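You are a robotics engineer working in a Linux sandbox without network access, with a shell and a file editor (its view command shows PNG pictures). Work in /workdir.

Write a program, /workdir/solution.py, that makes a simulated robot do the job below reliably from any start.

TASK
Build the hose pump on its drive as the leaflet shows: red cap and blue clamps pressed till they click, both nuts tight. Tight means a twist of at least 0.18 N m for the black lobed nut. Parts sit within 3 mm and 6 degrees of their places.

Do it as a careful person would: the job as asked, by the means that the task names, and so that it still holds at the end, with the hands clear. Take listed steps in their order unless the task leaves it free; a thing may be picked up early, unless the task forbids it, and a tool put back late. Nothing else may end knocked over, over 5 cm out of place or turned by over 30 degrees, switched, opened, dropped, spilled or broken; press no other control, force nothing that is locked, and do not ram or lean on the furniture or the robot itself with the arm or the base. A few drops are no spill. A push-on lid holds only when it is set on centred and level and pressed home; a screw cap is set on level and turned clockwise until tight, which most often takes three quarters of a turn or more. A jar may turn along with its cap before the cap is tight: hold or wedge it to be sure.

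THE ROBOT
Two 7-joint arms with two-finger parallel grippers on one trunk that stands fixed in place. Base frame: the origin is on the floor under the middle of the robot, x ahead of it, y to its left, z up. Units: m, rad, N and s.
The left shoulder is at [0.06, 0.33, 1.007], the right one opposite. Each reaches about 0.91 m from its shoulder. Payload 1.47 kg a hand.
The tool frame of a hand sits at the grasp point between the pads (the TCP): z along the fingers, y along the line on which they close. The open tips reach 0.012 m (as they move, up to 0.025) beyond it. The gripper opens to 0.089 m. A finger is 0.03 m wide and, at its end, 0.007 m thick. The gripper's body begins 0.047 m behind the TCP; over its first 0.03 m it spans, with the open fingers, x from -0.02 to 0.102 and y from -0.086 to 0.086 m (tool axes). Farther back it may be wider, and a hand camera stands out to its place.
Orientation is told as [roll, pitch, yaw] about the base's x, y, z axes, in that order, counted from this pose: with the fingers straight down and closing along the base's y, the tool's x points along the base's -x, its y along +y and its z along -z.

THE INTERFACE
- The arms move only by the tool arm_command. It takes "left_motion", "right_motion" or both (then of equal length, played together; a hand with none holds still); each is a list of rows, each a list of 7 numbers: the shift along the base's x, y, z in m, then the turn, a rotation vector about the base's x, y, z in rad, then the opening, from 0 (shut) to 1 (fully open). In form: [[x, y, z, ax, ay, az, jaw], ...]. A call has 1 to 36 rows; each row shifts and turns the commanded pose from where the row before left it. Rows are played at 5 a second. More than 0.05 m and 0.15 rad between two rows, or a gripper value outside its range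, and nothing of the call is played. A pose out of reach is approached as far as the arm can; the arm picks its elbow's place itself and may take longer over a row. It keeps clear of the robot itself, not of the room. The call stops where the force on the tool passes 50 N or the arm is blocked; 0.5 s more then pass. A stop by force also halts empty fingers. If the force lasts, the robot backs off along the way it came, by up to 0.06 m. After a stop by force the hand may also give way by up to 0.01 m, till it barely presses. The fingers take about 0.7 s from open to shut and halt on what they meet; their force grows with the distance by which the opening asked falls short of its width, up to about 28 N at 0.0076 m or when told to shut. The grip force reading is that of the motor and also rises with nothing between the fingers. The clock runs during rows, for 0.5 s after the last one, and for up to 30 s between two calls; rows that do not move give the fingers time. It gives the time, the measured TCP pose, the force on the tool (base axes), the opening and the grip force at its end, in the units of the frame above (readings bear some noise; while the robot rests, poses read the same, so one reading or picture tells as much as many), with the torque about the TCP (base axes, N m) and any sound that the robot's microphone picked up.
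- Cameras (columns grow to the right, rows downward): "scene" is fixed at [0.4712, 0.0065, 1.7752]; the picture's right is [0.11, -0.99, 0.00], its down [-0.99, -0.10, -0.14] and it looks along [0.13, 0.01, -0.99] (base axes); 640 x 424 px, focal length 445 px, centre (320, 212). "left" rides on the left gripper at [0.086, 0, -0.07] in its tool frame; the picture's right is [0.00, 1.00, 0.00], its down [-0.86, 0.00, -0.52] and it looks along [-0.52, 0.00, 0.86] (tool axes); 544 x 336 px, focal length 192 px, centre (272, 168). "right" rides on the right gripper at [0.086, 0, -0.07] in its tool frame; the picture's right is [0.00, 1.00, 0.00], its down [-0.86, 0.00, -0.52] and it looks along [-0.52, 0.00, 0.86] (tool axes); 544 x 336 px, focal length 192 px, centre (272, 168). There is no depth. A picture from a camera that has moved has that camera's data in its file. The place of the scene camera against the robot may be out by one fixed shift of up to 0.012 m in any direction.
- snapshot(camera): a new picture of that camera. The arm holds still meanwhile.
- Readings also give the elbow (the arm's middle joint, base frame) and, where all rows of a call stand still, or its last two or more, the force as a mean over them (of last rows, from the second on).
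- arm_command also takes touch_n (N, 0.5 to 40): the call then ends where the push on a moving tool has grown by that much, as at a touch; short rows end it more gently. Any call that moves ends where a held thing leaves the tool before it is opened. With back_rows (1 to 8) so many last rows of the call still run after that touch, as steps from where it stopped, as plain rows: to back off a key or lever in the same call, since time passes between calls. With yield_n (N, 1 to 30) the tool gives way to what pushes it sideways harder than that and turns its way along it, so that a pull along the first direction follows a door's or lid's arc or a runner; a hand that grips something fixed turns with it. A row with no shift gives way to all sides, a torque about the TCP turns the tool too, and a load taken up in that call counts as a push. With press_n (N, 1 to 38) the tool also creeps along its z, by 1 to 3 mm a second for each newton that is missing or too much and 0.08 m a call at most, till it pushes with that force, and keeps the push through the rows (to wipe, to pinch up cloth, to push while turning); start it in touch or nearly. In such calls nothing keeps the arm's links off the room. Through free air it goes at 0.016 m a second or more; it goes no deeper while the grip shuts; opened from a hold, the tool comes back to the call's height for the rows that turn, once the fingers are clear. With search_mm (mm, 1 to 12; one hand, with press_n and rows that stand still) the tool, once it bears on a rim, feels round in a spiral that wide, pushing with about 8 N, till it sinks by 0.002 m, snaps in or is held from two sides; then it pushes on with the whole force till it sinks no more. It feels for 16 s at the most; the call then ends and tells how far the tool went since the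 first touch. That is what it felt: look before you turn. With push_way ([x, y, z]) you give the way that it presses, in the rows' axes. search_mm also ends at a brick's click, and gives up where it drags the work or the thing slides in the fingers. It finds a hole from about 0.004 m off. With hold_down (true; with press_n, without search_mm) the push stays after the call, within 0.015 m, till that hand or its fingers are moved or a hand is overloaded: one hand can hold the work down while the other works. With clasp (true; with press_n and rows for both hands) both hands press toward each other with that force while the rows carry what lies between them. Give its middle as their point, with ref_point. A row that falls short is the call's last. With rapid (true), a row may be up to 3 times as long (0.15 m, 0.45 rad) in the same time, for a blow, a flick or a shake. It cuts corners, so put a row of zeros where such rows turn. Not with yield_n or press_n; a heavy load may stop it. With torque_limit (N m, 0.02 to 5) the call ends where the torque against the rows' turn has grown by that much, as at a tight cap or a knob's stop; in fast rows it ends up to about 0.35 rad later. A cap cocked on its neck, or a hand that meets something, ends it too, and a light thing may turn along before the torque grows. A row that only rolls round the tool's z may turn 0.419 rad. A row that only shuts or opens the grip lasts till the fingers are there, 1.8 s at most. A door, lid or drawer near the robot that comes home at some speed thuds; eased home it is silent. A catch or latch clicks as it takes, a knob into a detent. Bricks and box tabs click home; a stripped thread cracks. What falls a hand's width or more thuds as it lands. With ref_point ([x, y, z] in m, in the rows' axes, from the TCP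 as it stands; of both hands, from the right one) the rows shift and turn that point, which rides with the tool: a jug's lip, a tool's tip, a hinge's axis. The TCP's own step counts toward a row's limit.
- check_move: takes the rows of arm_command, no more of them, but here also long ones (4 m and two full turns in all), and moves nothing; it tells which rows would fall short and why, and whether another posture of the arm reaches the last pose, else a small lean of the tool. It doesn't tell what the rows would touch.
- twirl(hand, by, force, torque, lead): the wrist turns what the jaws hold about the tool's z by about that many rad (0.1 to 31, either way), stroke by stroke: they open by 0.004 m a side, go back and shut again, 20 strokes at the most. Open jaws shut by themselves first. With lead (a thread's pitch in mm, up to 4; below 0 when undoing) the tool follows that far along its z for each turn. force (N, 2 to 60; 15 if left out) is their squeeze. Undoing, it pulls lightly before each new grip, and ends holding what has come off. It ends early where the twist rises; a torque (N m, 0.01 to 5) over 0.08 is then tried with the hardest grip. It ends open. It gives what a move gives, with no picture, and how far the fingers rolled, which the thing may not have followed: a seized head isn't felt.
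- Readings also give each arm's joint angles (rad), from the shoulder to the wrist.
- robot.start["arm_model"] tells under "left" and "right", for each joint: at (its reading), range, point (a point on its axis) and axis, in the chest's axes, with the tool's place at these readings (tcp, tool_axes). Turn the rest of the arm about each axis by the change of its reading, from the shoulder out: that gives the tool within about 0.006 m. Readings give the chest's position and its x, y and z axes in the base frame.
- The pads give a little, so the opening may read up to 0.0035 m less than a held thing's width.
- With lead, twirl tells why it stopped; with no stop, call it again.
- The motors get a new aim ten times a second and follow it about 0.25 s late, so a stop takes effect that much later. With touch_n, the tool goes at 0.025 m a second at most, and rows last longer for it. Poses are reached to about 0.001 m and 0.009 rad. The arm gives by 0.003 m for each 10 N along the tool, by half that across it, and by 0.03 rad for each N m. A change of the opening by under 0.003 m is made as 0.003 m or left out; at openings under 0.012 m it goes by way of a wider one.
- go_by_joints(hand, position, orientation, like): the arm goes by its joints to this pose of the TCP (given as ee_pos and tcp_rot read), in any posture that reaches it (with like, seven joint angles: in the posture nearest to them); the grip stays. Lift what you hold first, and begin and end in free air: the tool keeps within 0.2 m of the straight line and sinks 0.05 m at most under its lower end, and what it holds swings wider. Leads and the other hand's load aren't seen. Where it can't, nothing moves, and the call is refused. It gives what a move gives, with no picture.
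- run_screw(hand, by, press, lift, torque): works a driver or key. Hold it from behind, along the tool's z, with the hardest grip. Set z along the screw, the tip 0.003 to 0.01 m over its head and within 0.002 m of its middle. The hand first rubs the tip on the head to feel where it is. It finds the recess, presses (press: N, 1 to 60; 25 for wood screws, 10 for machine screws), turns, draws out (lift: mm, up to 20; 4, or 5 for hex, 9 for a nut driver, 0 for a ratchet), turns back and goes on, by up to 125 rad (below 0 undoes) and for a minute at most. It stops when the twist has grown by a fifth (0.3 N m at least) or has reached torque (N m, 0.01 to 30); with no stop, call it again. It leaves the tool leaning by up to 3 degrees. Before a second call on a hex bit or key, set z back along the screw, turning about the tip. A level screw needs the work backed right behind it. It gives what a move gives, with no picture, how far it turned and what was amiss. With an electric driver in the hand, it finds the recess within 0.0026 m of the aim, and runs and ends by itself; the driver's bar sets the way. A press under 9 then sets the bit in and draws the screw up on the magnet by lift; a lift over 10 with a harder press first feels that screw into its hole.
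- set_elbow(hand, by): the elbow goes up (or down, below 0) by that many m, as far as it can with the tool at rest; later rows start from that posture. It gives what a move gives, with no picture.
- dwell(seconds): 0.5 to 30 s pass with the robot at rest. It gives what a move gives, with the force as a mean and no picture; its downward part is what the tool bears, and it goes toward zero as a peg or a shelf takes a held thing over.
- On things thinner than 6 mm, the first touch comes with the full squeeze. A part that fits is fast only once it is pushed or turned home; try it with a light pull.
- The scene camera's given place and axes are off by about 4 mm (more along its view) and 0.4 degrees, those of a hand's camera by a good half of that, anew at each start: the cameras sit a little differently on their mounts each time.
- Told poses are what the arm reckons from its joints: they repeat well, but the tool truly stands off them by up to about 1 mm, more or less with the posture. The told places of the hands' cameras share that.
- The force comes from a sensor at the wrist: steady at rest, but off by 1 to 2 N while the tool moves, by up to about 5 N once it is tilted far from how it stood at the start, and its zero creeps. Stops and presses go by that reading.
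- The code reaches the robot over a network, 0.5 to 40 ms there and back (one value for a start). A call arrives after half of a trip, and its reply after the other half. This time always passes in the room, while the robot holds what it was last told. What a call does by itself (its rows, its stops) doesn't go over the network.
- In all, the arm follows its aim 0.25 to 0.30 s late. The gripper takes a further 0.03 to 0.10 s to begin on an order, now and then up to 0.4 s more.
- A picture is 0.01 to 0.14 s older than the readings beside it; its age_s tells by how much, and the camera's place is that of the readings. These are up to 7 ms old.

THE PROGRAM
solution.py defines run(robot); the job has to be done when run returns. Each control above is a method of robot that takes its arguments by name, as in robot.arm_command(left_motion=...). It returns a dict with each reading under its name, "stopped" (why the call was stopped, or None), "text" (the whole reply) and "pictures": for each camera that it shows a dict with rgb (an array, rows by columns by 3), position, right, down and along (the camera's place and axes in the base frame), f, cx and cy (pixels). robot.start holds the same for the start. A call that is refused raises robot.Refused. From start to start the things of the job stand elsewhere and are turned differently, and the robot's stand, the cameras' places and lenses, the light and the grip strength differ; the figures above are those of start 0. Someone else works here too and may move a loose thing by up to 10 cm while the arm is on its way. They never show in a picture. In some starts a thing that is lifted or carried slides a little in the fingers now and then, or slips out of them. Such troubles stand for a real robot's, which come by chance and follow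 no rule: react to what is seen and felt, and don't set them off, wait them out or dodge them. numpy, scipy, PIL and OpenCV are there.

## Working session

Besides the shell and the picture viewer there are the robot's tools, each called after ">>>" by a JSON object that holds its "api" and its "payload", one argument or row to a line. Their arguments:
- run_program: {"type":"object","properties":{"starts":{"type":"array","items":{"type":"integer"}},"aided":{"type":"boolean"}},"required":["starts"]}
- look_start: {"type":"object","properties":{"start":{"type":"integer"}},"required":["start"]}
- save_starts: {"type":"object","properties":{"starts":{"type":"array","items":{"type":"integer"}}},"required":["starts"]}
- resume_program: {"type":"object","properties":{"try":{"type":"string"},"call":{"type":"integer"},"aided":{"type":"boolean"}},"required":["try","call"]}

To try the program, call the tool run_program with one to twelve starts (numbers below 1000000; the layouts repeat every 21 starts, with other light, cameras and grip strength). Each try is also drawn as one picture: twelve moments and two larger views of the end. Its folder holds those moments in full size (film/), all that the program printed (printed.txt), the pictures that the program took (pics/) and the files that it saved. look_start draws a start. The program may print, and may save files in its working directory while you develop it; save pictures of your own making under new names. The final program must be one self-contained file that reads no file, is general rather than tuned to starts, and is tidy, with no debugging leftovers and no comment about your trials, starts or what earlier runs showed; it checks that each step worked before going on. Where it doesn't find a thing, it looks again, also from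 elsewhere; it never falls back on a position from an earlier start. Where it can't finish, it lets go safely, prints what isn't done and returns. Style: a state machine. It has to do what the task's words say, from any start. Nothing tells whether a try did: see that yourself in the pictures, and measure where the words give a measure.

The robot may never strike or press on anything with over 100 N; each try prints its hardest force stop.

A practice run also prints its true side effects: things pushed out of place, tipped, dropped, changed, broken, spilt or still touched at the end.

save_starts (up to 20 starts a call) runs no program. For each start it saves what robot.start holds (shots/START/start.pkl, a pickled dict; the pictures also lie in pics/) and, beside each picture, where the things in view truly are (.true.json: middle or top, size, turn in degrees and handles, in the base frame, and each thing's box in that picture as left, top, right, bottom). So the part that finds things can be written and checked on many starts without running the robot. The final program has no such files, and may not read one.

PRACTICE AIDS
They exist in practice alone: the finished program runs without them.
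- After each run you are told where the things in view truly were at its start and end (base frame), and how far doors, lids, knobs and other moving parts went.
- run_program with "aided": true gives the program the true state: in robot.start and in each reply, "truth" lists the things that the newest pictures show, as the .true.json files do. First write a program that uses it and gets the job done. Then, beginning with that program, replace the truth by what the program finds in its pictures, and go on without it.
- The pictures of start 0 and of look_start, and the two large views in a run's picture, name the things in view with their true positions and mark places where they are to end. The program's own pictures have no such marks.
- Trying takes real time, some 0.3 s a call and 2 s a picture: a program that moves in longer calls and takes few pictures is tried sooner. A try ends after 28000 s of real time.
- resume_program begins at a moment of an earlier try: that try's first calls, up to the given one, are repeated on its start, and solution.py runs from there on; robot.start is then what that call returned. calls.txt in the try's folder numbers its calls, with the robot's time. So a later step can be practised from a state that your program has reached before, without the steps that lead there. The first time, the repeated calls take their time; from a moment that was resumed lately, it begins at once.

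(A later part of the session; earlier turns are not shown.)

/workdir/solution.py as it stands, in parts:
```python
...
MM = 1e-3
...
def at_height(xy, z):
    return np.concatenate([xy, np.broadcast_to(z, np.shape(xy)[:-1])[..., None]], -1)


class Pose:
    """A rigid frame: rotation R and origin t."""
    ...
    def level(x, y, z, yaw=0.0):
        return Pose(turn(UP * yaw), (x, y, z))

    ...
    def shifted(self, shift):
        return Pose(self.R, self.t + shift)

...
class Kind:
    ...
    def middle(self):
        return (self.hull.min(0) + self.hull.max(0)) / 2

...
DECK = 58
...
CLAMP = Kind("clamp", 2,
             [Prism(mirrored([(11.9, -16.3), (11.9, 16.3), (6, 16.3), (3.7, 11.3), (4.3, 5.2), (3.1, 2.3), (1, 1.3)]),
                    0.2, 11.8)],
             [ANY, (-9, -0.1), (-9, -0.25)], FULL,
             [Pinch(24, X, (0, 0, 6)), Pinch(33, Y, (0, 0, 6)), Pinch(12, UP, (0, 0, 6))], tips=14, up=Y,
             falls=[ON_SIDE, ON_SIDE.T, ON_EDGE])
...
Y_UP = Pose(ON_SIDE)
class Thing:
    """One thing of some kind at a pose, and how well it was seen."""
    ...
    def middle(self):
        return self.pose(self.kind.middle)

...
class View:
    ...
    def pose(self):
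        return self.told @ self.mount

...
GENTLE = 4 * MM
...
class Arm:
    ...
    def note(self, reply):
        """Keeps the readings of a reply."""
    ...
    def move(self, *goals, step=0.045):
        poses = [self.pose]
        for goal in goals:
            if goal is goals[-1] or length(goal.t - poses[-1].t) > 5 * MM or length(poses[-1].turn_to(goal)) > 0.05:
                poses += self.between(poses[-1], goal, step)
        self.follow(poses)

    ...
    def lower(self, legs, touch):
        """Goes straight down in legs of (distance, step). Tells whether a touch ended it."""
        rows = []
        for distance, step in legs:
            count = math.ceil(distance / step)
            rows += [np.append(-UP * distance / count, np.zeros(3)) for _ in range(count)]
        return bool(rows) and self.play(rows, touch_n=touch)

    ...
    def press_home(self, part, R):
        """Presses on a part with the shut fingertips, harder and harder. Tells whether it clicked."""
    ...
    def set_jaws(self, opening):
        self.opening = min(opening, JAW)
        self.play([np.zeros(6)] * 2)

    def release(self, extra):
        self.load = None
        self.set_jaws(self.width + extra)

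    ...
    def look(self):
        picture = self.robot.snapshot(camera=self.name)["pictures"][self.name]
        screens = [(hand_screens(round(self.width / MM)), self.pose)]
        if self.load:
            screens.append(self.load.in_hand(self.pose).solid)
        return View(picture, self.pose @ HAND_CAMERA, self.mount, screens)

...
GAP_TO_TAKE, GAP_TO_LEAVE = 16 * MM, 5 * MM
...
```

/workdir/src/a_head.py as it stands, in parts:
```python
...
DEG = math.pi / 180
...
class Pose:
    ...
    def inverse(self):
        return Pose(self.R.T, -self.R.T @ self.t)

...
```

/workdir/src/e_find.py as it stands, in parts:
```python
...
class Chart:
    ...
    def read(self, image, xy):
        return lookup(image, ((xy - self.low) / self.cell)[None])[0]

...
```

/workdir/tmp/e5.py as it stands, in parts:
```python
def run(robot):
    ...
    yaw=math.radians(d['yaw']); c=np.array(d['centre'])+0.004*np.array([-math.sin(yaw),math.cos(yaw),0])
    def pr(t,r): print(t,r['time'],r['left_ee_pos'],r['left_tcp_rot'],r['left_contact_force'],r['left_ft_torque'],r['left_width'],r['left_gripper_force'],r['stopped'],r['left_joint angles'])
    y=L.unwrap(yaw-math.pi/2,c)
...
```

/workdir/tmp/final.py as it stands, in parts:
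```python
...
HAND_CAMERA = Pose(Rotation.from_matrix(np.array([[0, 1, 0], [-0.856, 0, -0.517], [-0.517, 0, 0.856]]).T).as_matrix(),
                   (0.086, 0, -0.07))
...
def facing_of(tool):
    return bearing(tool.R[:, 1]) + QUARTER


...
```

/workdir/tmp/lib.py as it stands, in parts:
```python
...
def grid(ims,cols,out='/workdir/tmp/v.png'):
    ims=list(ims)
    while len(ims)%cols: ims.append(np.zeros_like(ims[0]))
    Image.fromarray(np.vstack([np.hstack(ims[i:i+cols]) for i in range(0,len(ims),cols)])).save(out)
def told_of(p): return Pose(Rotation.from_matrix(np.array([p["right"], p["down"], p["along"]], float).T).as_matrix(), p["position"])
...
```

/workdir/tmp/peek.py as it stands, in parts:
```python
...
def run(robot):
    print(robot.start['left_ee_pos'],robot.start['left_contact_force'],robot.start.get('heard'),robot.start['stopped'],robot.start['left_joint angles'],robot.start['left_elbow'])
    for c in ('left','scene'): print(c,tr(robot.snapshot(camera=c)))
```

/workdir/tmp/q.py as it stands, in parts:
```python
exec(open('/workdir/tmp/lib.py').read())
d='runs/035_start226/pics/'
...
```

```bash
cd /workdir; cmp solution.py tmp/final_036.py && echo same; for s in 235 238 239; do echo == $s; ls runs/036_start$s/pics | grep png | tr '\n' ' ' | sed 's/.png//g; s/_left/L/g; s/_right/R/g; s/_scene/S/g'; echo; done
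```

```text
same
== 235
000L 000R 000S 004S 007L 009L 011L 014L 016L 027L 029L 038R 040R 042R 047R 057S 060L 062L 065L 067L 072L 074L 077L 079L 081L 086L 090L 092L 096L 099L 101L 103L 105L 110L 114L 116L 120L 123L 125L 127L 129L 134L 139L 141L 145L 147L 154L 157L 161L 163L 165L 168L 170L 174L 180L 187S 189L 191L 194L 196L 200L 202L 204L 206L 209L 213L 219L 226S 228L 230L 232L 235L 239L 241L 243L 245L 247L 252L 256R 258R 263R 265R 274L 276L 280L 282L 284L 286L 288L 293L 296L 298L 302L 304L 307L 309L 311L 316L 325R 327R 331R 334R 343L 345L 349L 351L 354L 356L 358L 373L 375L 379L 383L 389L 391L 396L 398L 400L 402L 404L 420L 422L 426L 428L 434L 436L 441L 443L 445L 447L 449L 460L 463L 467L 469L 471L 473L 475L 479L 487R 489R 493R 495R 502L 504L 508L 511L 513L 515L 517L 521L 524L 526L 530L 532L 534L 536L 538L 552L 554L 557S 559L 561L 563L 565L 567L 571S 573L 575L 577L 579L 581L 585S 587L 589L 591L 593L 595L 599S 601L 603L 605L 607L 609L 
== 238
000L 000R 000S 004S 007L 009L 011L 014L 016L 021L 024L 032L 034L 045L 047L 050L 052L 063L 065L 068L 070L 075L 078L 080L 082L 084L 089L 093L 095L 099L 102L 104L 106L 108L 113L 117L 119L 123L 126L 128L 130L 132L 137L 145R 148R 150R 155R 158R 166L 168L 172L 175L 177L 179L 181L 187L 193R 195R 199R 201R 211L 213L 217L 219L 221L 223L 226L 230L 233L 236L 240L 242L 244L 246L 248L 255L 258L 260L 265L 267L 269L 271L 273L 285R 288R 292R 294R 304L 306L 310L 312L 314L 316L 319L 341S 343L 345L 347L 349L 351L 353L 356L 358L 362R 364R 366R 368R 370R 372R 378R 380R 385R 387R 396L 398L 402L 404L 406L 408L 410L 419L 425S 427L 429L 431L 433L 435L 437L 439L 441L 445R 447R 449R 451R 453R 455R 459L 461L 465L 468L 470L 472L 474L 482L 490S 492L 494L 496L 498L 500L 502L 504L 506L 510R 513R 515R 517R 519R 521R 525L 527L 531L 533L 535L 537L 542L 548S 550L 552L 554L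 556L 558L 560L 562L 564L 568R 570R 572R 575R 577R 579R 583L 585L 589L 591L 593L 595L 599L 607S 609L 611L 613L 615L 617L 619L 621L 623L 627R 629R 631R 633R 636R 638R 642L 644L 648L 650L 652L 654L 658L 666S 668L 670L 672L 674L 676L 678L 680L 682L 686R 688R 690R 692R 694R 696R 701L 703L 707L 709L 711L 713L 717L 724S 726L 728L 730L 732L 734L 736L 738L 740L 744R 746R 748R 750R 752R 754R 759L 761L 765L 767L 769L 772L 778S 780L 782L 784L 786L 788L 790L 792L 794L 798R 800R 802R 804R 806R 808R 812L 815L 819L 821L 823L 826L 833S 835L 837L 839L 841L 843L 845L 847L 849L 853R 855R 857R 859R 861R 863R 867L 869L 874L 876L 878L 881L 
== 239
000L 000R 000S 004S 007L 009L 011L 014L 016L 027L 029L 032L 034L 039L 042L 044L 046L 048L 054L 058L 061L 066L 072S 075L 077L 080L 082L 087L 090L 092L 094L 096L 101L 105L 107L 111L 114L 116L 118L 120L 125L 135R 137R 139R 145R 147R 158L 160L 165L 167L 169L 171L 173L 178L 181L 183L 185L 188L 192L 194L 203L 205L 210L 215L 222L 224L 228L 234S 236L 238L 240L 243L 245L 247L 249L 251L 256R 258R 260R 265R 267R 272S 274L 276L 278L 280L 282L 285L 287L 289L 297R 299R 303S 305L 307L 309L 311L 313L 316L 318L 320L 324R 326R 328R 334R 336R 340S 342L 344L 346L 348L 350L 352L 354L 357L 361R 363R 365R 373L 375L 378S 380L 382L 384L 386L 388L 390L 392L 394L 399R 401R 403R 405R 407R 409R 413S 415L 417L 419L 421L 423L 425L 427L 429L 434R 436R 438R 440R 442R 444R 453L 455L 459S 461L 463L 465L 467L 469L 471L 473L 475L 479R 482R 484R 489R 491R 495S 497L 499L 501L 503L 505L 507L 509L 511L 515R 517R 519R 527L 529L 532S 534L 536L 538L 540L 542L 544L 546L 548L 552R 554R 556R 563L 565L 568S 570L 572L 574L 576L 578L 580L 582L 584L 588R 590R 592R 599L 601L 
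```

View /workdir/runs/036_start235/film.png

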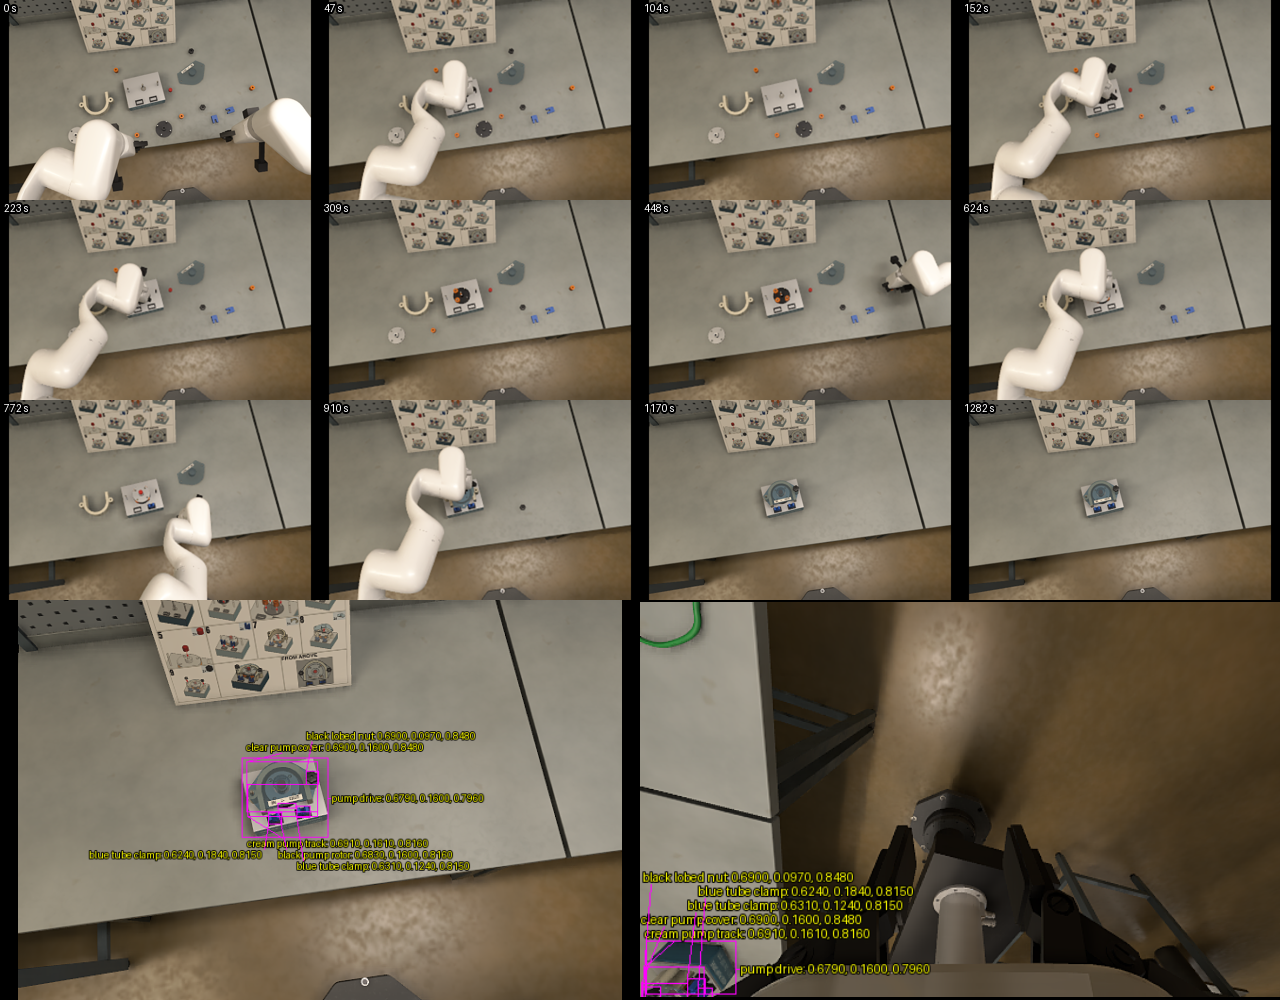

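```bash
cd /workdir; cat > tmp/pics.py <<'E'
exec(open('/workdir/tmp/lib.py').read())
d=glob.glob(f'/workdir/runs/{int(sys.argv[1]):03d}_start{sys.argv[2]}')[0]+'/pics/'
ims=[]
for n in sys.argv[4:]:
    f=glob.glob(d+f'{int(n):03d}_*.png')[0]
    im=np.array(Image.open(f).convert('RGB')); im=cv2.resize(im,(544,336),interpolation=cv2.INTER_AREA); cv2.putText(im,f.split('/')[-1][:-4],(4,14),0,0.5,(255,255,0),1); ims.append(im)
    p=json.load(open(f[:-3]+'json'))
    if 'scene' not in f:
        t=told_of(p)@HAND_CAMERA.inverse(); print(n,np.round(t.t*1000,1),'facing',round(facing_of(t)/DEG),'tilt',round(180-t.lean/DEG))
grid(ims,int(sys.argv[3]))
E
python tmp/pics.py 36 235 3 4 38 40 42 47 57; cut -c1-60 runs/036_start235/calls.txt | sed -n '20,50p' | paste - - - -; ls runs/036_start235/film
```

```text
38 [ 877.8 -101.7  820.9] facing 128 tilt 52
40 [ 878.  -101.1  820.4] facing -52 tilt 52
42 [ 877.9 -101.9  820.1] facing 38 tilt 52
47 [876.3 -99.4 770.1] facing 37 tilt 52
20 52.5 s arm_command	21 52.5 s snapshot	22 54.5 s arm_command	23 54.5 s snapshot
24 59.7 s arm_command	25 66.2 s arm_command	26 67.7 s set_elbow	27 69.5 s arm_command
28 71.5 s arm_command	29 71.5 s snapshot	30 74.2 s arm_command	31 74.3 s snapshot
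32 76.2 s arm_command	33 76.2 s snapshot	34 77.9 s arm_command	35 80.7 s arm_command
36 81.8 s arm_command	37 81.9 s snapshot	38 90.6 s arm_command	39 92.2 s arm_command
40 93.7 s arm_command	41 96.0 s arm_command	42 103.8 s arm_command	43 106.1 s go_by_joints
44 106.2 s snapshot	45 114.7 s arm_command	46 114.7 s snapshot	47 116.6 s arm_command
48 116.7 s snapshot	49 125.8 s arm_command	50 125.8 s snapshot	
00_0s.png
01_47s.png
02_104s.png
03_152s.png
04_223s.png
05_309s.png
06_448s.png
07_624s.png
08_772s.png
09_910s.png
10_1170s.png
11_1282s.png
```

View /workdir/tmp/v.png

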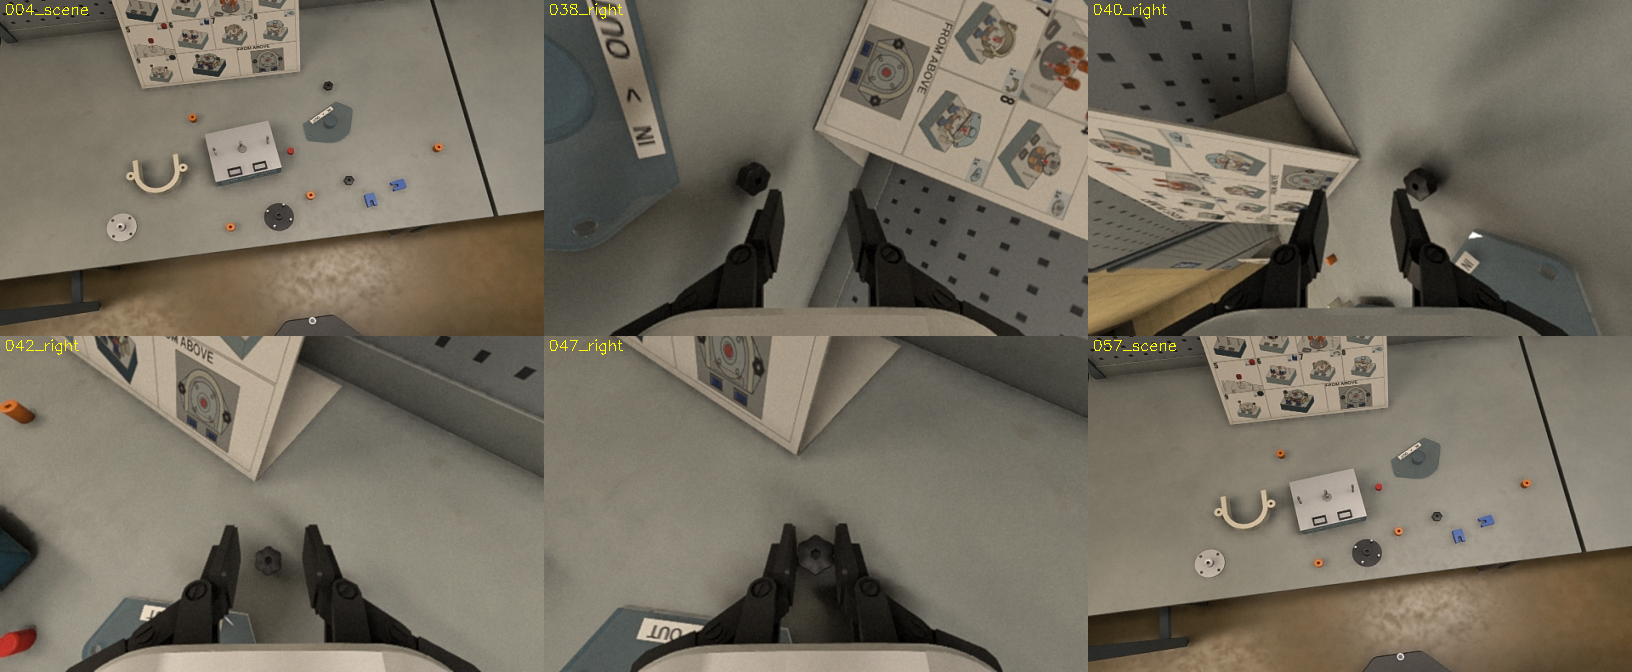

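```bash
cd /workdir; python tmp/pics.py 36 239 3 178 181 183 185 188 192 194 203 205 210 215 222 224 228 234; cut -c1-60 runs/036_start239/calls.txt | sed -n '140,200p' | paste - - - -
```

```text
178 [637.1 226.4 832.7] facing 49 tilt 0
181 [690.6 470.5 816.1] facing 18 tilt 0
183 [691.4 470.7 816.4] facing -72 tilt 0
185 [689.6 472.  816.7] facing -71 tilt 0
188 [689.  471.6 816.5] facing 19 tilt 0
192 [690.3 471.3 766.9] facing 19 tilt 0
194 [658.5 399.5 787. ] facing -30 tilt 0
203 [645.5 406.6 818.6] facing 60 tilt 53
205 [645.3 406.7 818.2] facing -30 tilt 53
210 [643.5 408.2 768.4] facing -29 tilt 52
215 [642.7 408.8 793.4] facing 150 tilt 38
222 [659.1 398.9 819.1] facing 60 tilt 0
224 [659.6 400.3 819.8] facing -30 tilt 0
228 [662.3 395.8 771.5] facing -29 tilt 0
140 279.9 s snapshot	141 281.7 s arm_command	142 281.7 s snapshot	143 283.2 s arm_command
144 283.2 s snapshot	145 284.8 s arm_command	146 289.8 s arm_command	147 290.9 s arm_command
148 290.9 s snapshot	149 295.4 s arm_command	150 299.3 s arm_command	151 299.3 s snapshot
152 301.2 s arm_command	153 301.3 s snapshot	154 304.8 s arm_command	155 304.9 s snapshot
156 306.8 s arm_command	157 306.8 s snapshot	158 308.7 s arm_command	159 311.4 s arm_command
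160 312.8 s arm_command	161 312.8 s snapshot	162 316.8 s arm_command	163 316.8 s snapshot
164 318.0 s arm_command	165 321.6 s arm_command	166 322.7 s arm_command	167 324.5 s arm_command
168 328.5 s arm_command	169 330.2 s arm_command	170 332.2 s arm_command	171 332.2 s snapshot
172 334.1 s arm_command	173 334.2 s snapshot	174 336.0 s arm_command	175 337.3 s set_elbow
176 340.0 s arm_command	177 341.3 s arm_command	178 341.4 s snapshot	179 349.3 s arm_command
180 352.3 s arm_command	181 354.0 s arm_command	182 354.0 s snapshot	183 355.2 s arm_command
184 359.0 s arm_command	185 360.1 s arm_command	186 361.9 s arm_command	187 368.9 s arm_command
188 368.9 s snapshot	189 370.8 s arm_command	190 370.9 s snapshot	191 373.2 s arm_command
192 375.7 s arm_command	193 376.9 s arm_command	194 376.9 s snapshot	195 381.0 s arm_command
196 382.6 s arm_command	197 387.3 s arm_command	198 389.1 s go_by_joints	199 389.1 s snapshot
200 397.4 s arm_command			
```

View /workdir/tmp/v.png

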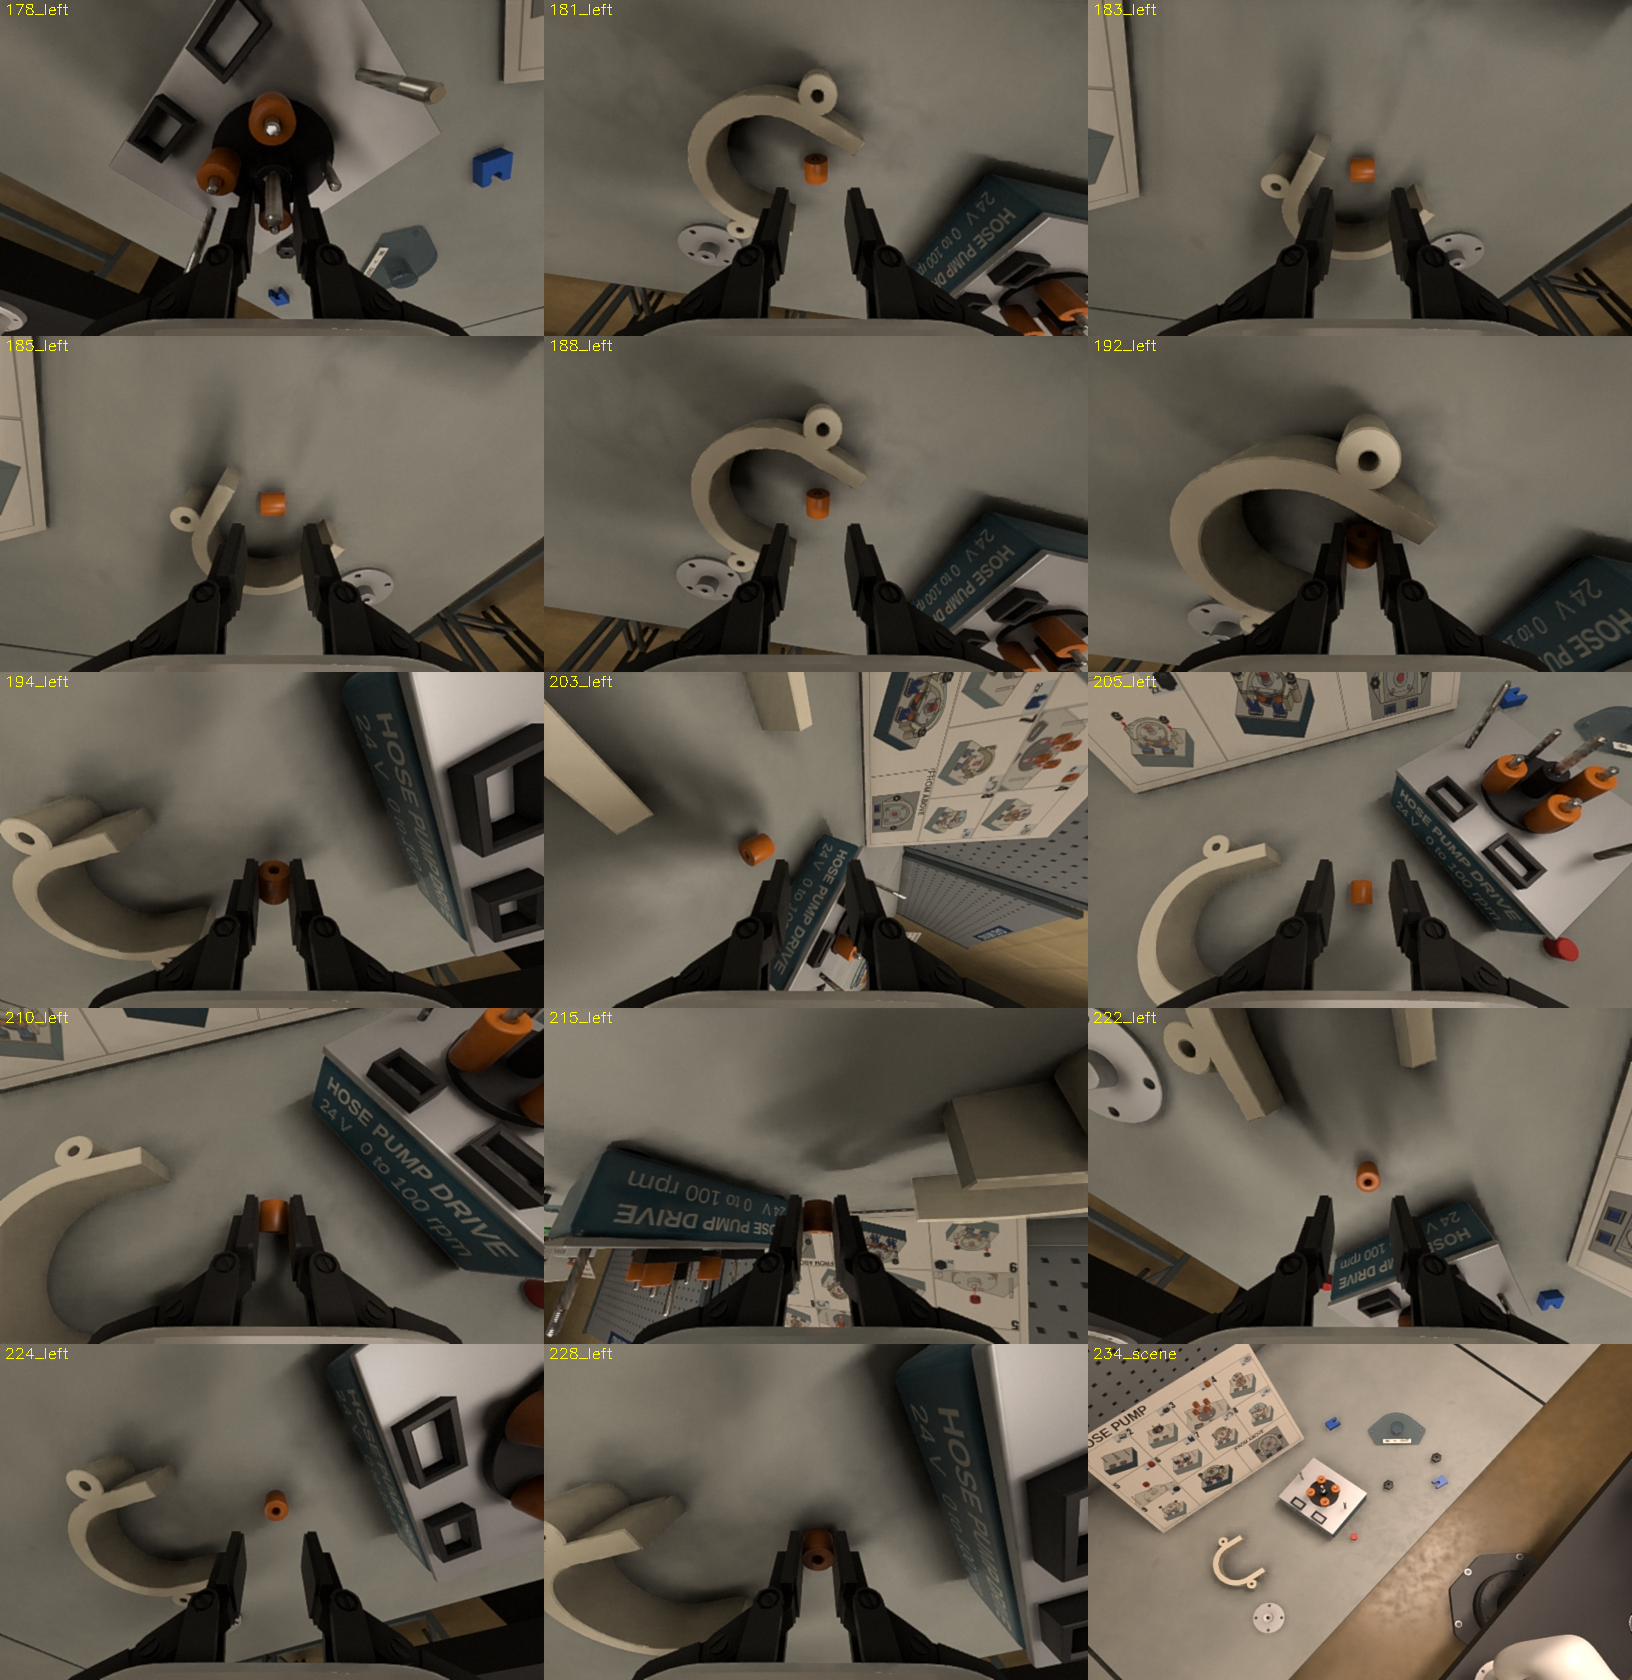

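```bash
cd /workdir; python tmp/pics.py 36 238 3 304 310 312 314 316 319 341 396 402 404 406 408 410 419 425; cut -c1-60 runs/036_start238/calls.txt | sed -n '262,400p' | paste - - - - -
```

```text
304 [631.8 -39.5 828. ] facing 240 tilt 0
310 [630.7 -39.2 778.6] facing -29 tilt 0
312 [672.  102.6 902.6] facing -9 tilt 0
314 [672.3 103.1 902.5] facing 261 tilt 0
316 [672.1 103.8 850.4] facing 261 tilt 0
319 [672.5 103.8 851.6] facing 261 tilt 0
396 [ 540.8 -150.6  829.3] facing 240 tilt 0
402 [ 541.3 -149.8  779.7] facing -30 tilt 0
404 [672.5 103.1 904. ] facing 261 tilt 0
406 [672.2 102.3 903.9] facing -9 tilt 0
408 [673.9 101.9 870.5] facing -9 tilt 1
410 [676.8 101.7 856.8] facing -9 tilt 1
419 [ 539.9 -148.7  799.3] facing -60 tilt 0
262 520.6 s go_by_joints	263 527.4 s arm_command	264 527.5 s snapshot	265 529.4 s arm_command	266 529.5 s snapshot
267 530.9 s arm_command	268 533.6 s arm_command	269 534.8 s arm_command	270 534.9 s snapshot	271 539.3 s arm_command
272 539.4 s snapshot	273 541.4 s arm_command	274 541.4 s snapshot	275 543.5 s arm_command	276 543.5 s snapshot
277 544.9 s arm_command	278 544.9 s snapshot	279 546.3 s arm_command	280 549.9 s arm_command	281 551.5 s arm_command
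282 554.6 s arm_command	283 555.8 s arm_command	284 557.7 s arm_command	285 559.9 s arm_command	286 562.1 s arm_command
287 564.3 s arm_command	288 566.5 s arm_command	289 568.6 s arm_command	290 570.8 s arm_command	291 573.0 s arm_command
292 575.0 s arm_command	293 577.3 s arm_command	294 578.5 s arm_command	295 579.9 s arm_command	296 581.7 s arm_command
297 587.7 s arm_command	298 588.9 s go_by_joints	299 588.9 s snapshot	300 596.9 s arm_command	301 597.0 s snapshot
302 598.9 s arm_command	303 599.0 s snapshot	304 607.5 s arm_command	305 607.5 s snapshot	306 610.3 s arm_command
307 610.4 s snapshot	308 612.3 s arm_command	309 612.4 s snapshot	310 618.0 s arm_command	311 618.0 s snapshot
312 620.8 s arm_command	313 620.9 s snapshot	314 622.9 s arm_command	315 622.9 s snapshot	316 628.4 s arm_command
317 631.5 s go_by_joints	318 636.4 s arm_command	319 636.5 s snapshot	320 639.3 s arm_command	321 639.3 s snapshot
322 641.3 s arm_command	323 641.3 s snapshot	324 647.7 s arm_command	325 647.7 s snapshot	326 650.5 s arm_command
327 650.5 s snapshot	328 652.5 s arm_command	329 652.5 s snapshot	330 659.1 s arm_command	331 661.4 s set_elbow
332 663.2 s arm_command	333 665.2 s arm_command	334 665.2 s snapshot	335 667.2 s arm_command	336 667.2 s snapshot
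337 670.9 s arm_command	338 672.0 s set_elbow	339 674.6 s arm_command	340 676.0 s arm_command	341 676.0 s snapshot
342 681.3 s arm_command	343 681.4 s snapshot	344 682.6 s arm_command	345 686.2 s arm_command	346 687.4 s arm_command
347 689.2 s arm_command	348 696.6 s arm_command	349 698.3 s go_by_joints	350 705.0 s arm_command	351 705.1 s snapshot
352 707.1 s arm_command	353 707.1 s snapshot	354 711.0 s arm_command	355 713.5 s arm_command	356 714.7 s arm_command
357 714.8 s snapshot	358 720.5 s arm_command	359 720.5 s snapshot	360 722.5 s arm_command	361 722.5 s snapshot
362 724.6 s arm_command	363 724.7 s snapshot	364 726.4 s arm_command	365 726.4 s snapshot	366 727.8 s arm_command
367 729.4 s arm_command	368 746.5 s arm_command	369 747.9 s arm_command	370 749.5 s arm_command	371 751.5 s arm_command
372 756.8 s arm_command	373 756.8 s snapshot	374 758.1 s arm_command	375 761.8 s arm_command	376 763.0 s arm_command
377 764.8 s arm_command	378 771.4 s arm_command	379 771.4 s snapshot	380 779.4 s arm_command	381 779.5 s snapshot
382 781.4 s arm_command	383 781.5 s snapshot	384 789.8 s arm_command	385 789.9 s snapshot	386 792.6 s arm_command
387 792.7 s snapshot	388 794.7 s arm_command	389 794.7 s snapshot	390 799.9 s arm_command	391 799.9 s snapshot
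392 802.7 s arm_command	393 802.7 s snapshot	394 804.7 s arm_command	395 804.7 s snapshot	396 810.3 s arm_command
397 815.3 s arm_command	398 815.4 s snapshot	399 818.1 s arm_command	400 818.2 s snapshot	
```

View /workdir/tmp/v.png

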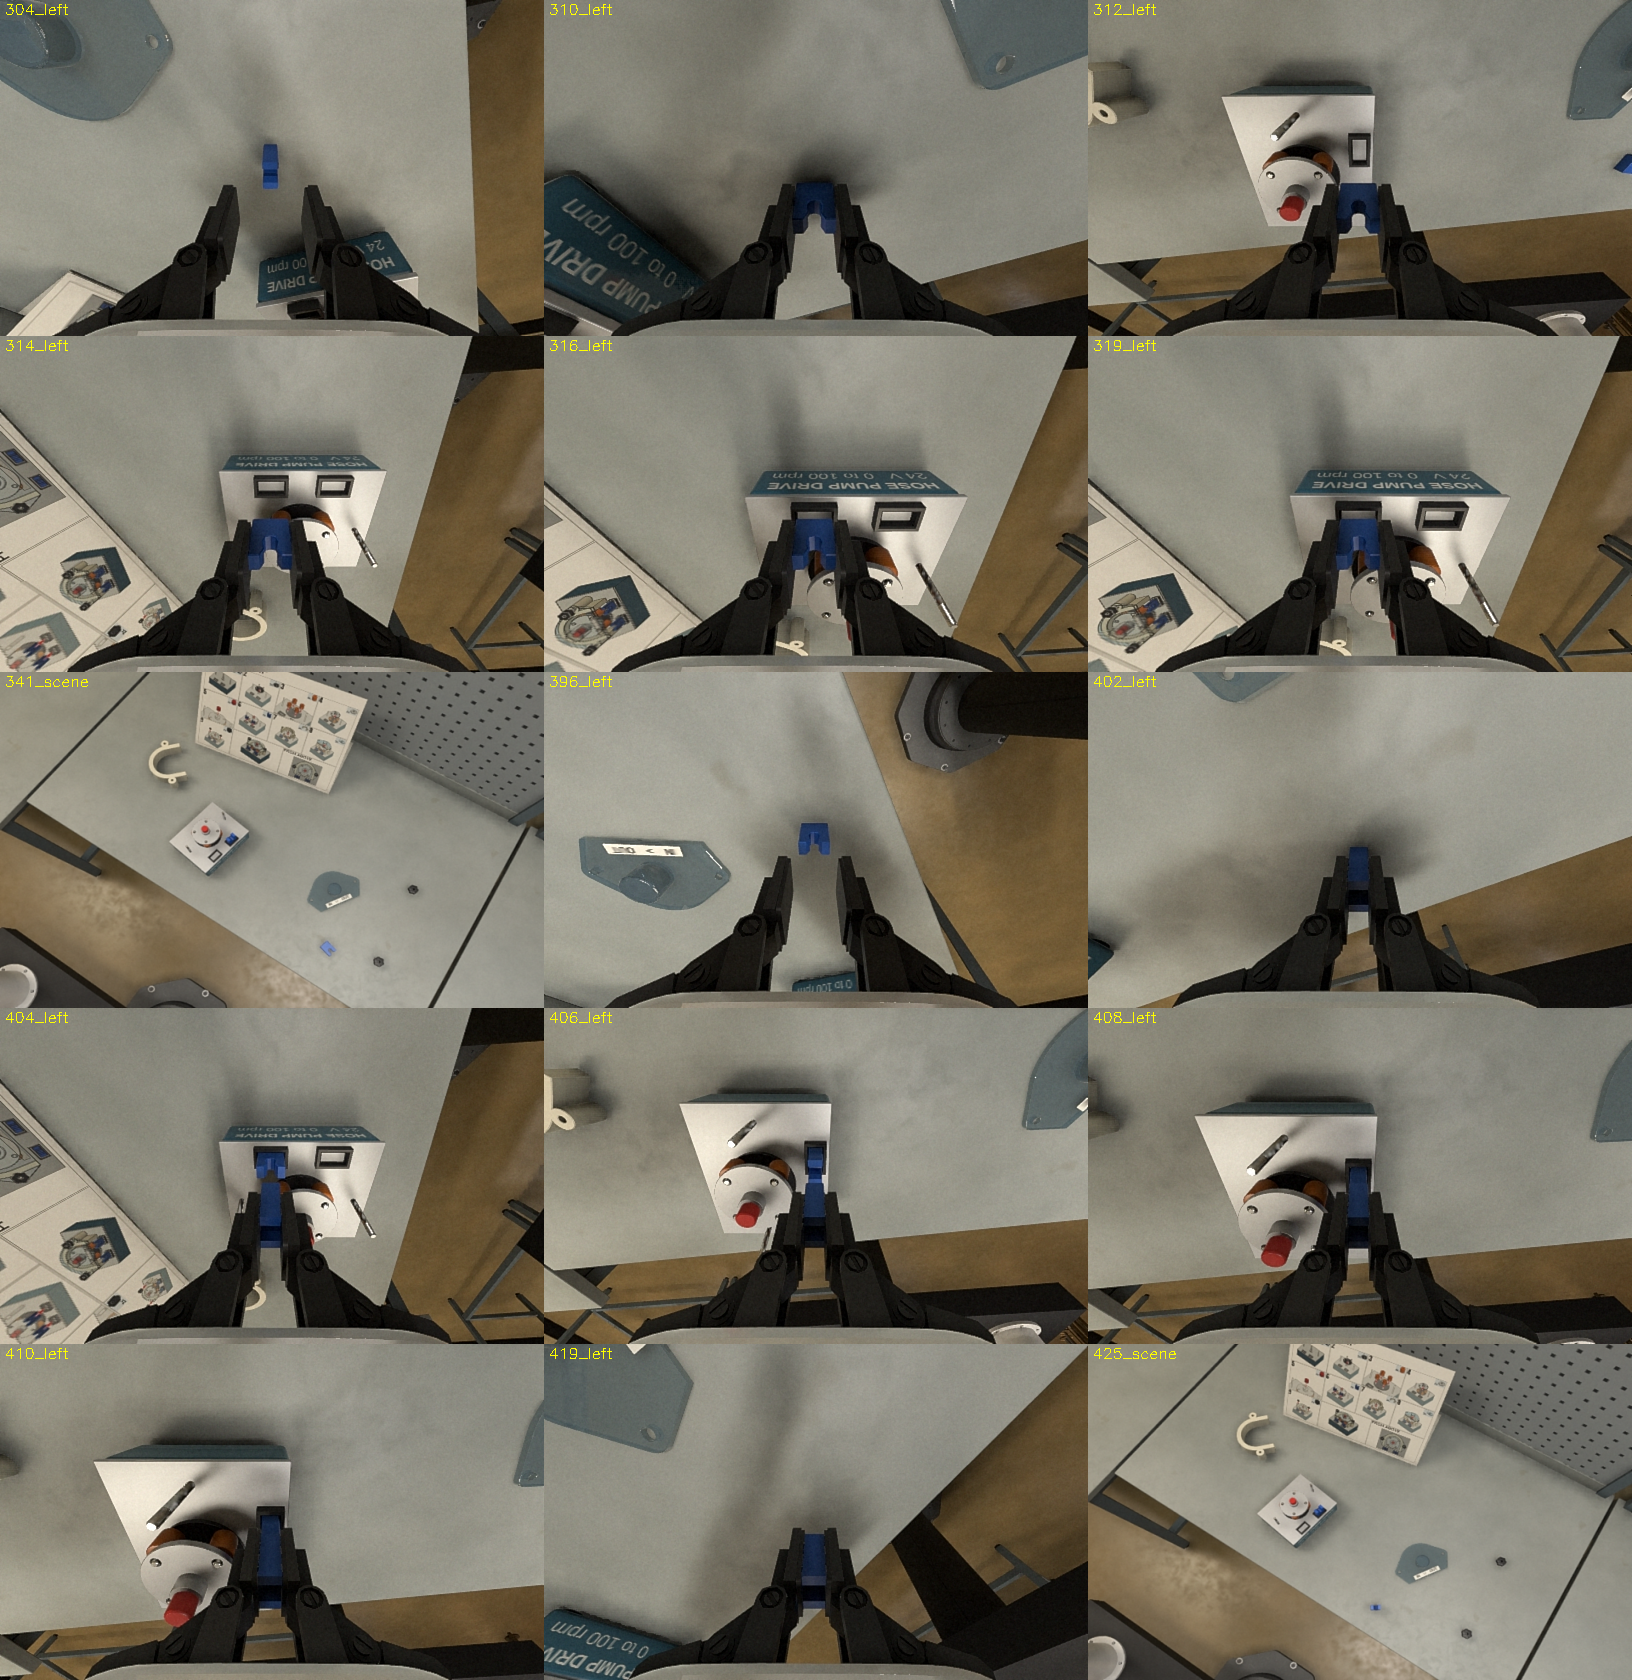

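```bash
cd /workdir; cat src/[a-z]_*.py > solution.py; cat >> solution.py <<'E'

np.set_printoptions(precision=2,suppress=True)
class Rb:
    def __init__(s,r): s.r=r; s.start=r.start; s.Refused=r.Refused
    def __getattr__(s,n):
        def call(**kw):
            r=getattr(s.r,n)(**kw)
            if n!='snapshot': rep(r,{k:v for k,v in kw.items() if 'motion' not in k})
            return r
        return call
def rep(r,o):
    extra=[l for l in r['text'].split('\n') if l and not l.startswith(('left_','right_','time','chest'))]
    print(o,np.array(r['left_ee_pos'])*1000,r['left_contact_force'],r['left_width'],r.get('heard'),extra)
    for t in r.get('truth') or []:
        if 'clamp' in t['name'] and t['centre'][2]>0.8: print('    ',t['centre'],t['tilt'])
def run(robot):
    rep(robot.start,'start')
    st=dict(robot.start)
    rb=Rb(robot)
    a=Arm.__new__(Arm); a.robot=rb; a.name='left'; a.side=1; a.shoulder=np.array([.06,.33,1.007]); a.mount=Pose(); a.load=None; a.parked=False; a.clicked=a.popped=False; a.opening=0
    a.note(robot.start)
    left_at=a.pose
    a.release(GAP_TO_LEAVE); a.look()
    part=Thing(CLAMP,Pose.level(0.671,0.103,0.74+DECK*MM,-9*DEG)@Y_UP@Pose(t=(0,16.5*MM,-6*MM)))
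    part.pose=part.pose.shifted(at_height(left_at.t[:2]-part.middle[:2],0.0))
    print(a.press_home(part,left_at.R)); a.look()
    a.move(Pose(left_at.R, at_height(left_at.t[:2], a.pose.t[2] + 0.012)), step=GENTLE)
    a.set_jaws(0.024 + GAP_TO_LEAVE); a.look()
    a.lower([(a.pose.t[2] - left_at.t[2], 3 * MM)], touch=6); a.look()
E
```

```text
(no output)
```

>>> {"api": "resume_program", "payload": {
  "try": "036_start238",
  "call": 280,
  "aided": true
}}

```text
start 238: the program ran to its end; ended at 567 s after 13 calls; force stops 0; side effects: wp clamp1 is still touched; picture: runs/037_start238/film.png
truly, at the start (base frame, m): pump drive middle [0.717, 0.156, 0.796], turned -10.0 degrees; cream pump track middle [0.777, 0.403, 0.758], turned 47.0 degrees; black pump rotor middle [0.549, 0.124, 0.756], turned 31.0 degrees; orange roller middle [0.64, -0.303, 0.75], turned 174.0 degrees; orange roller middle [0.808, -0.021, 0.75], turned -171.0 degrees; orange roller middle [0.604, 0.005, 0.75], turned -140.0 degrees; orange roller middle [0.622, -0.047, 0.75], turned 158.0 degrees; silver rotor plate middle [0.623, 0.342, 0.749], turned -180.0 degrees; clear pump cover middle [0.711, -0.18, 0.754], turned -33.0 degrees; blue tube clamp middle [0.566, -0.255, 0.746], turned -15.0 degrees; black lobed nut middle [0.604, -0.375, 0.748], turned 34.0 degrees; blue tube clamp middle [0.729, -0.023, 0.746], turned -25.0 degrees; black lobed nut middle [0.82, -0.356, 0.748], turned -14.0 degrees; red rotor cap middle [0.539, 0.021, 0.747], turned 107.0 degrees
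truly, at the end (base frame, m): pump drive middle [0.65, 0.159, 0.796], turned -9.0 degrees; cream pump track middle [0.777, 0.403, 0.758], turned 47.0 degrees; black pump rotor middle [0.65, 0.163, 0.816], turned 80.0 degrees; orange roller middle [0.667, 0.139, 0.815], turned -142.0 degrees; orange roller middle [0.627, 0.146, 0.815], turned -123.0 degrees; silver rotor plate middle [0.65, 0.163, 0.834], turned 171.0 degrees; clear pump cover middle [0.711, -0.18, 0.754], turned -33.0 degrees; blue tube clamp middle [0.566, -0.255, 0.746], turned -15.0 degrees; black lobed nut middle [0.604, -0.375, 0.748], turned 34.0 degrees; blue tube clamp middle [0.671, 0.103, 0.815], turned -9.0 degrees; black lobed nut middle [0.82, -0.356, 0.748], turned -14.0 degrees; red rotor cap middle [0.65, 0.163, 0.85], turned 111.0 degrees; pump leaflet middle [1.013, 0.196, 0.873], turned -81.0 degrees
start [671.9 103.5 837.7] [-0.1, 0.0, 5.1] 0.0241 None ["left joints allow a turn about the tool's z of: [2.094, -4.712]"]
     [0.672, 0.103, 0.816] 0
{} [671.7 103.7 837.6] [0.5, -0.4, 0.7] 0.029 None ["left joints allow a turn about the tool's z of: [2.094, -4.712]"]
     [0.671, 0.103, 0.816] 0
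{} [671.6 104.1 863.6] [0.5, -0.3, 0.0] 0.029 None ["left joints allow a turn about the tool's z of: [2.094, -4.712]"]
     [0.671, 0.103, 0.816] 0
{} [672.3 103.4 863.5] [0.6, -0.4, 0.4] 0.0 None ["left joints allow a turn about the tool's z of: [2.094, -4.712]"]
     [0.671, 0.103, 0.816] 0
{'touch_n': 3} [672.  103.9 858.1] [0.6, -0.1, 0.5] 0.0 None ["left joints allow a turn about the tool's z of: [2.094, -4.712]", "stopped in row 6 (left hand): the force on the tool changed by as much as was asked; the commanded pose now lies on the row's line, as far along as the tool got"]
     [0.672, 0.103, 0.816] 0
{'press_n': 10, 'yield_n': 4} [672.4 103.6 857.9] [-2.7, 0.9, 9.4] 0.0 None ["left joints allow a turn about the tool's z of: [2.094, -4.712]"]
     [0.672, 0.103, 0.816] 1
{'press_n': 18, 'yield_n': 4} [672.3 103.7 856.5] [-2.6, 1.5, 17.8] 0.0 snap ["left joints allow a turn about the tool's z of: [2.094, -4.712]", 'heard: snap']
     [0.671, 0.103, 0.815] 0
True
{} [670.1 104.4 856.7] [2.2, -0.4, 3.2] 0.0 None ["left joints allow a turn about the tool's z of: [2.094, -4.712]"]
     [0.671, 0.103, 0.815] 0
{} [670.2 104.  856.3] [0.1, -0.4, 3.4] 0.029 None ["left joints allow a turn about the tool's z of: [2.094, -4.712]"]
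     [0.671, 0.103, 0.815] 0
{'touch_n': 6} [671.2 103.9 856.2] [0.5, -0.9, 3.7] 0.029 None ["left joints allow a turn about the tool's z of: [2.094, -4.712]", "stopped in row 5 (left hand): the force on the tool changed by as much as was asked; the commanded pose now lies on the row's line, as far along as the tool got"]
     [0.671, 0.103, 0.815] 0
```

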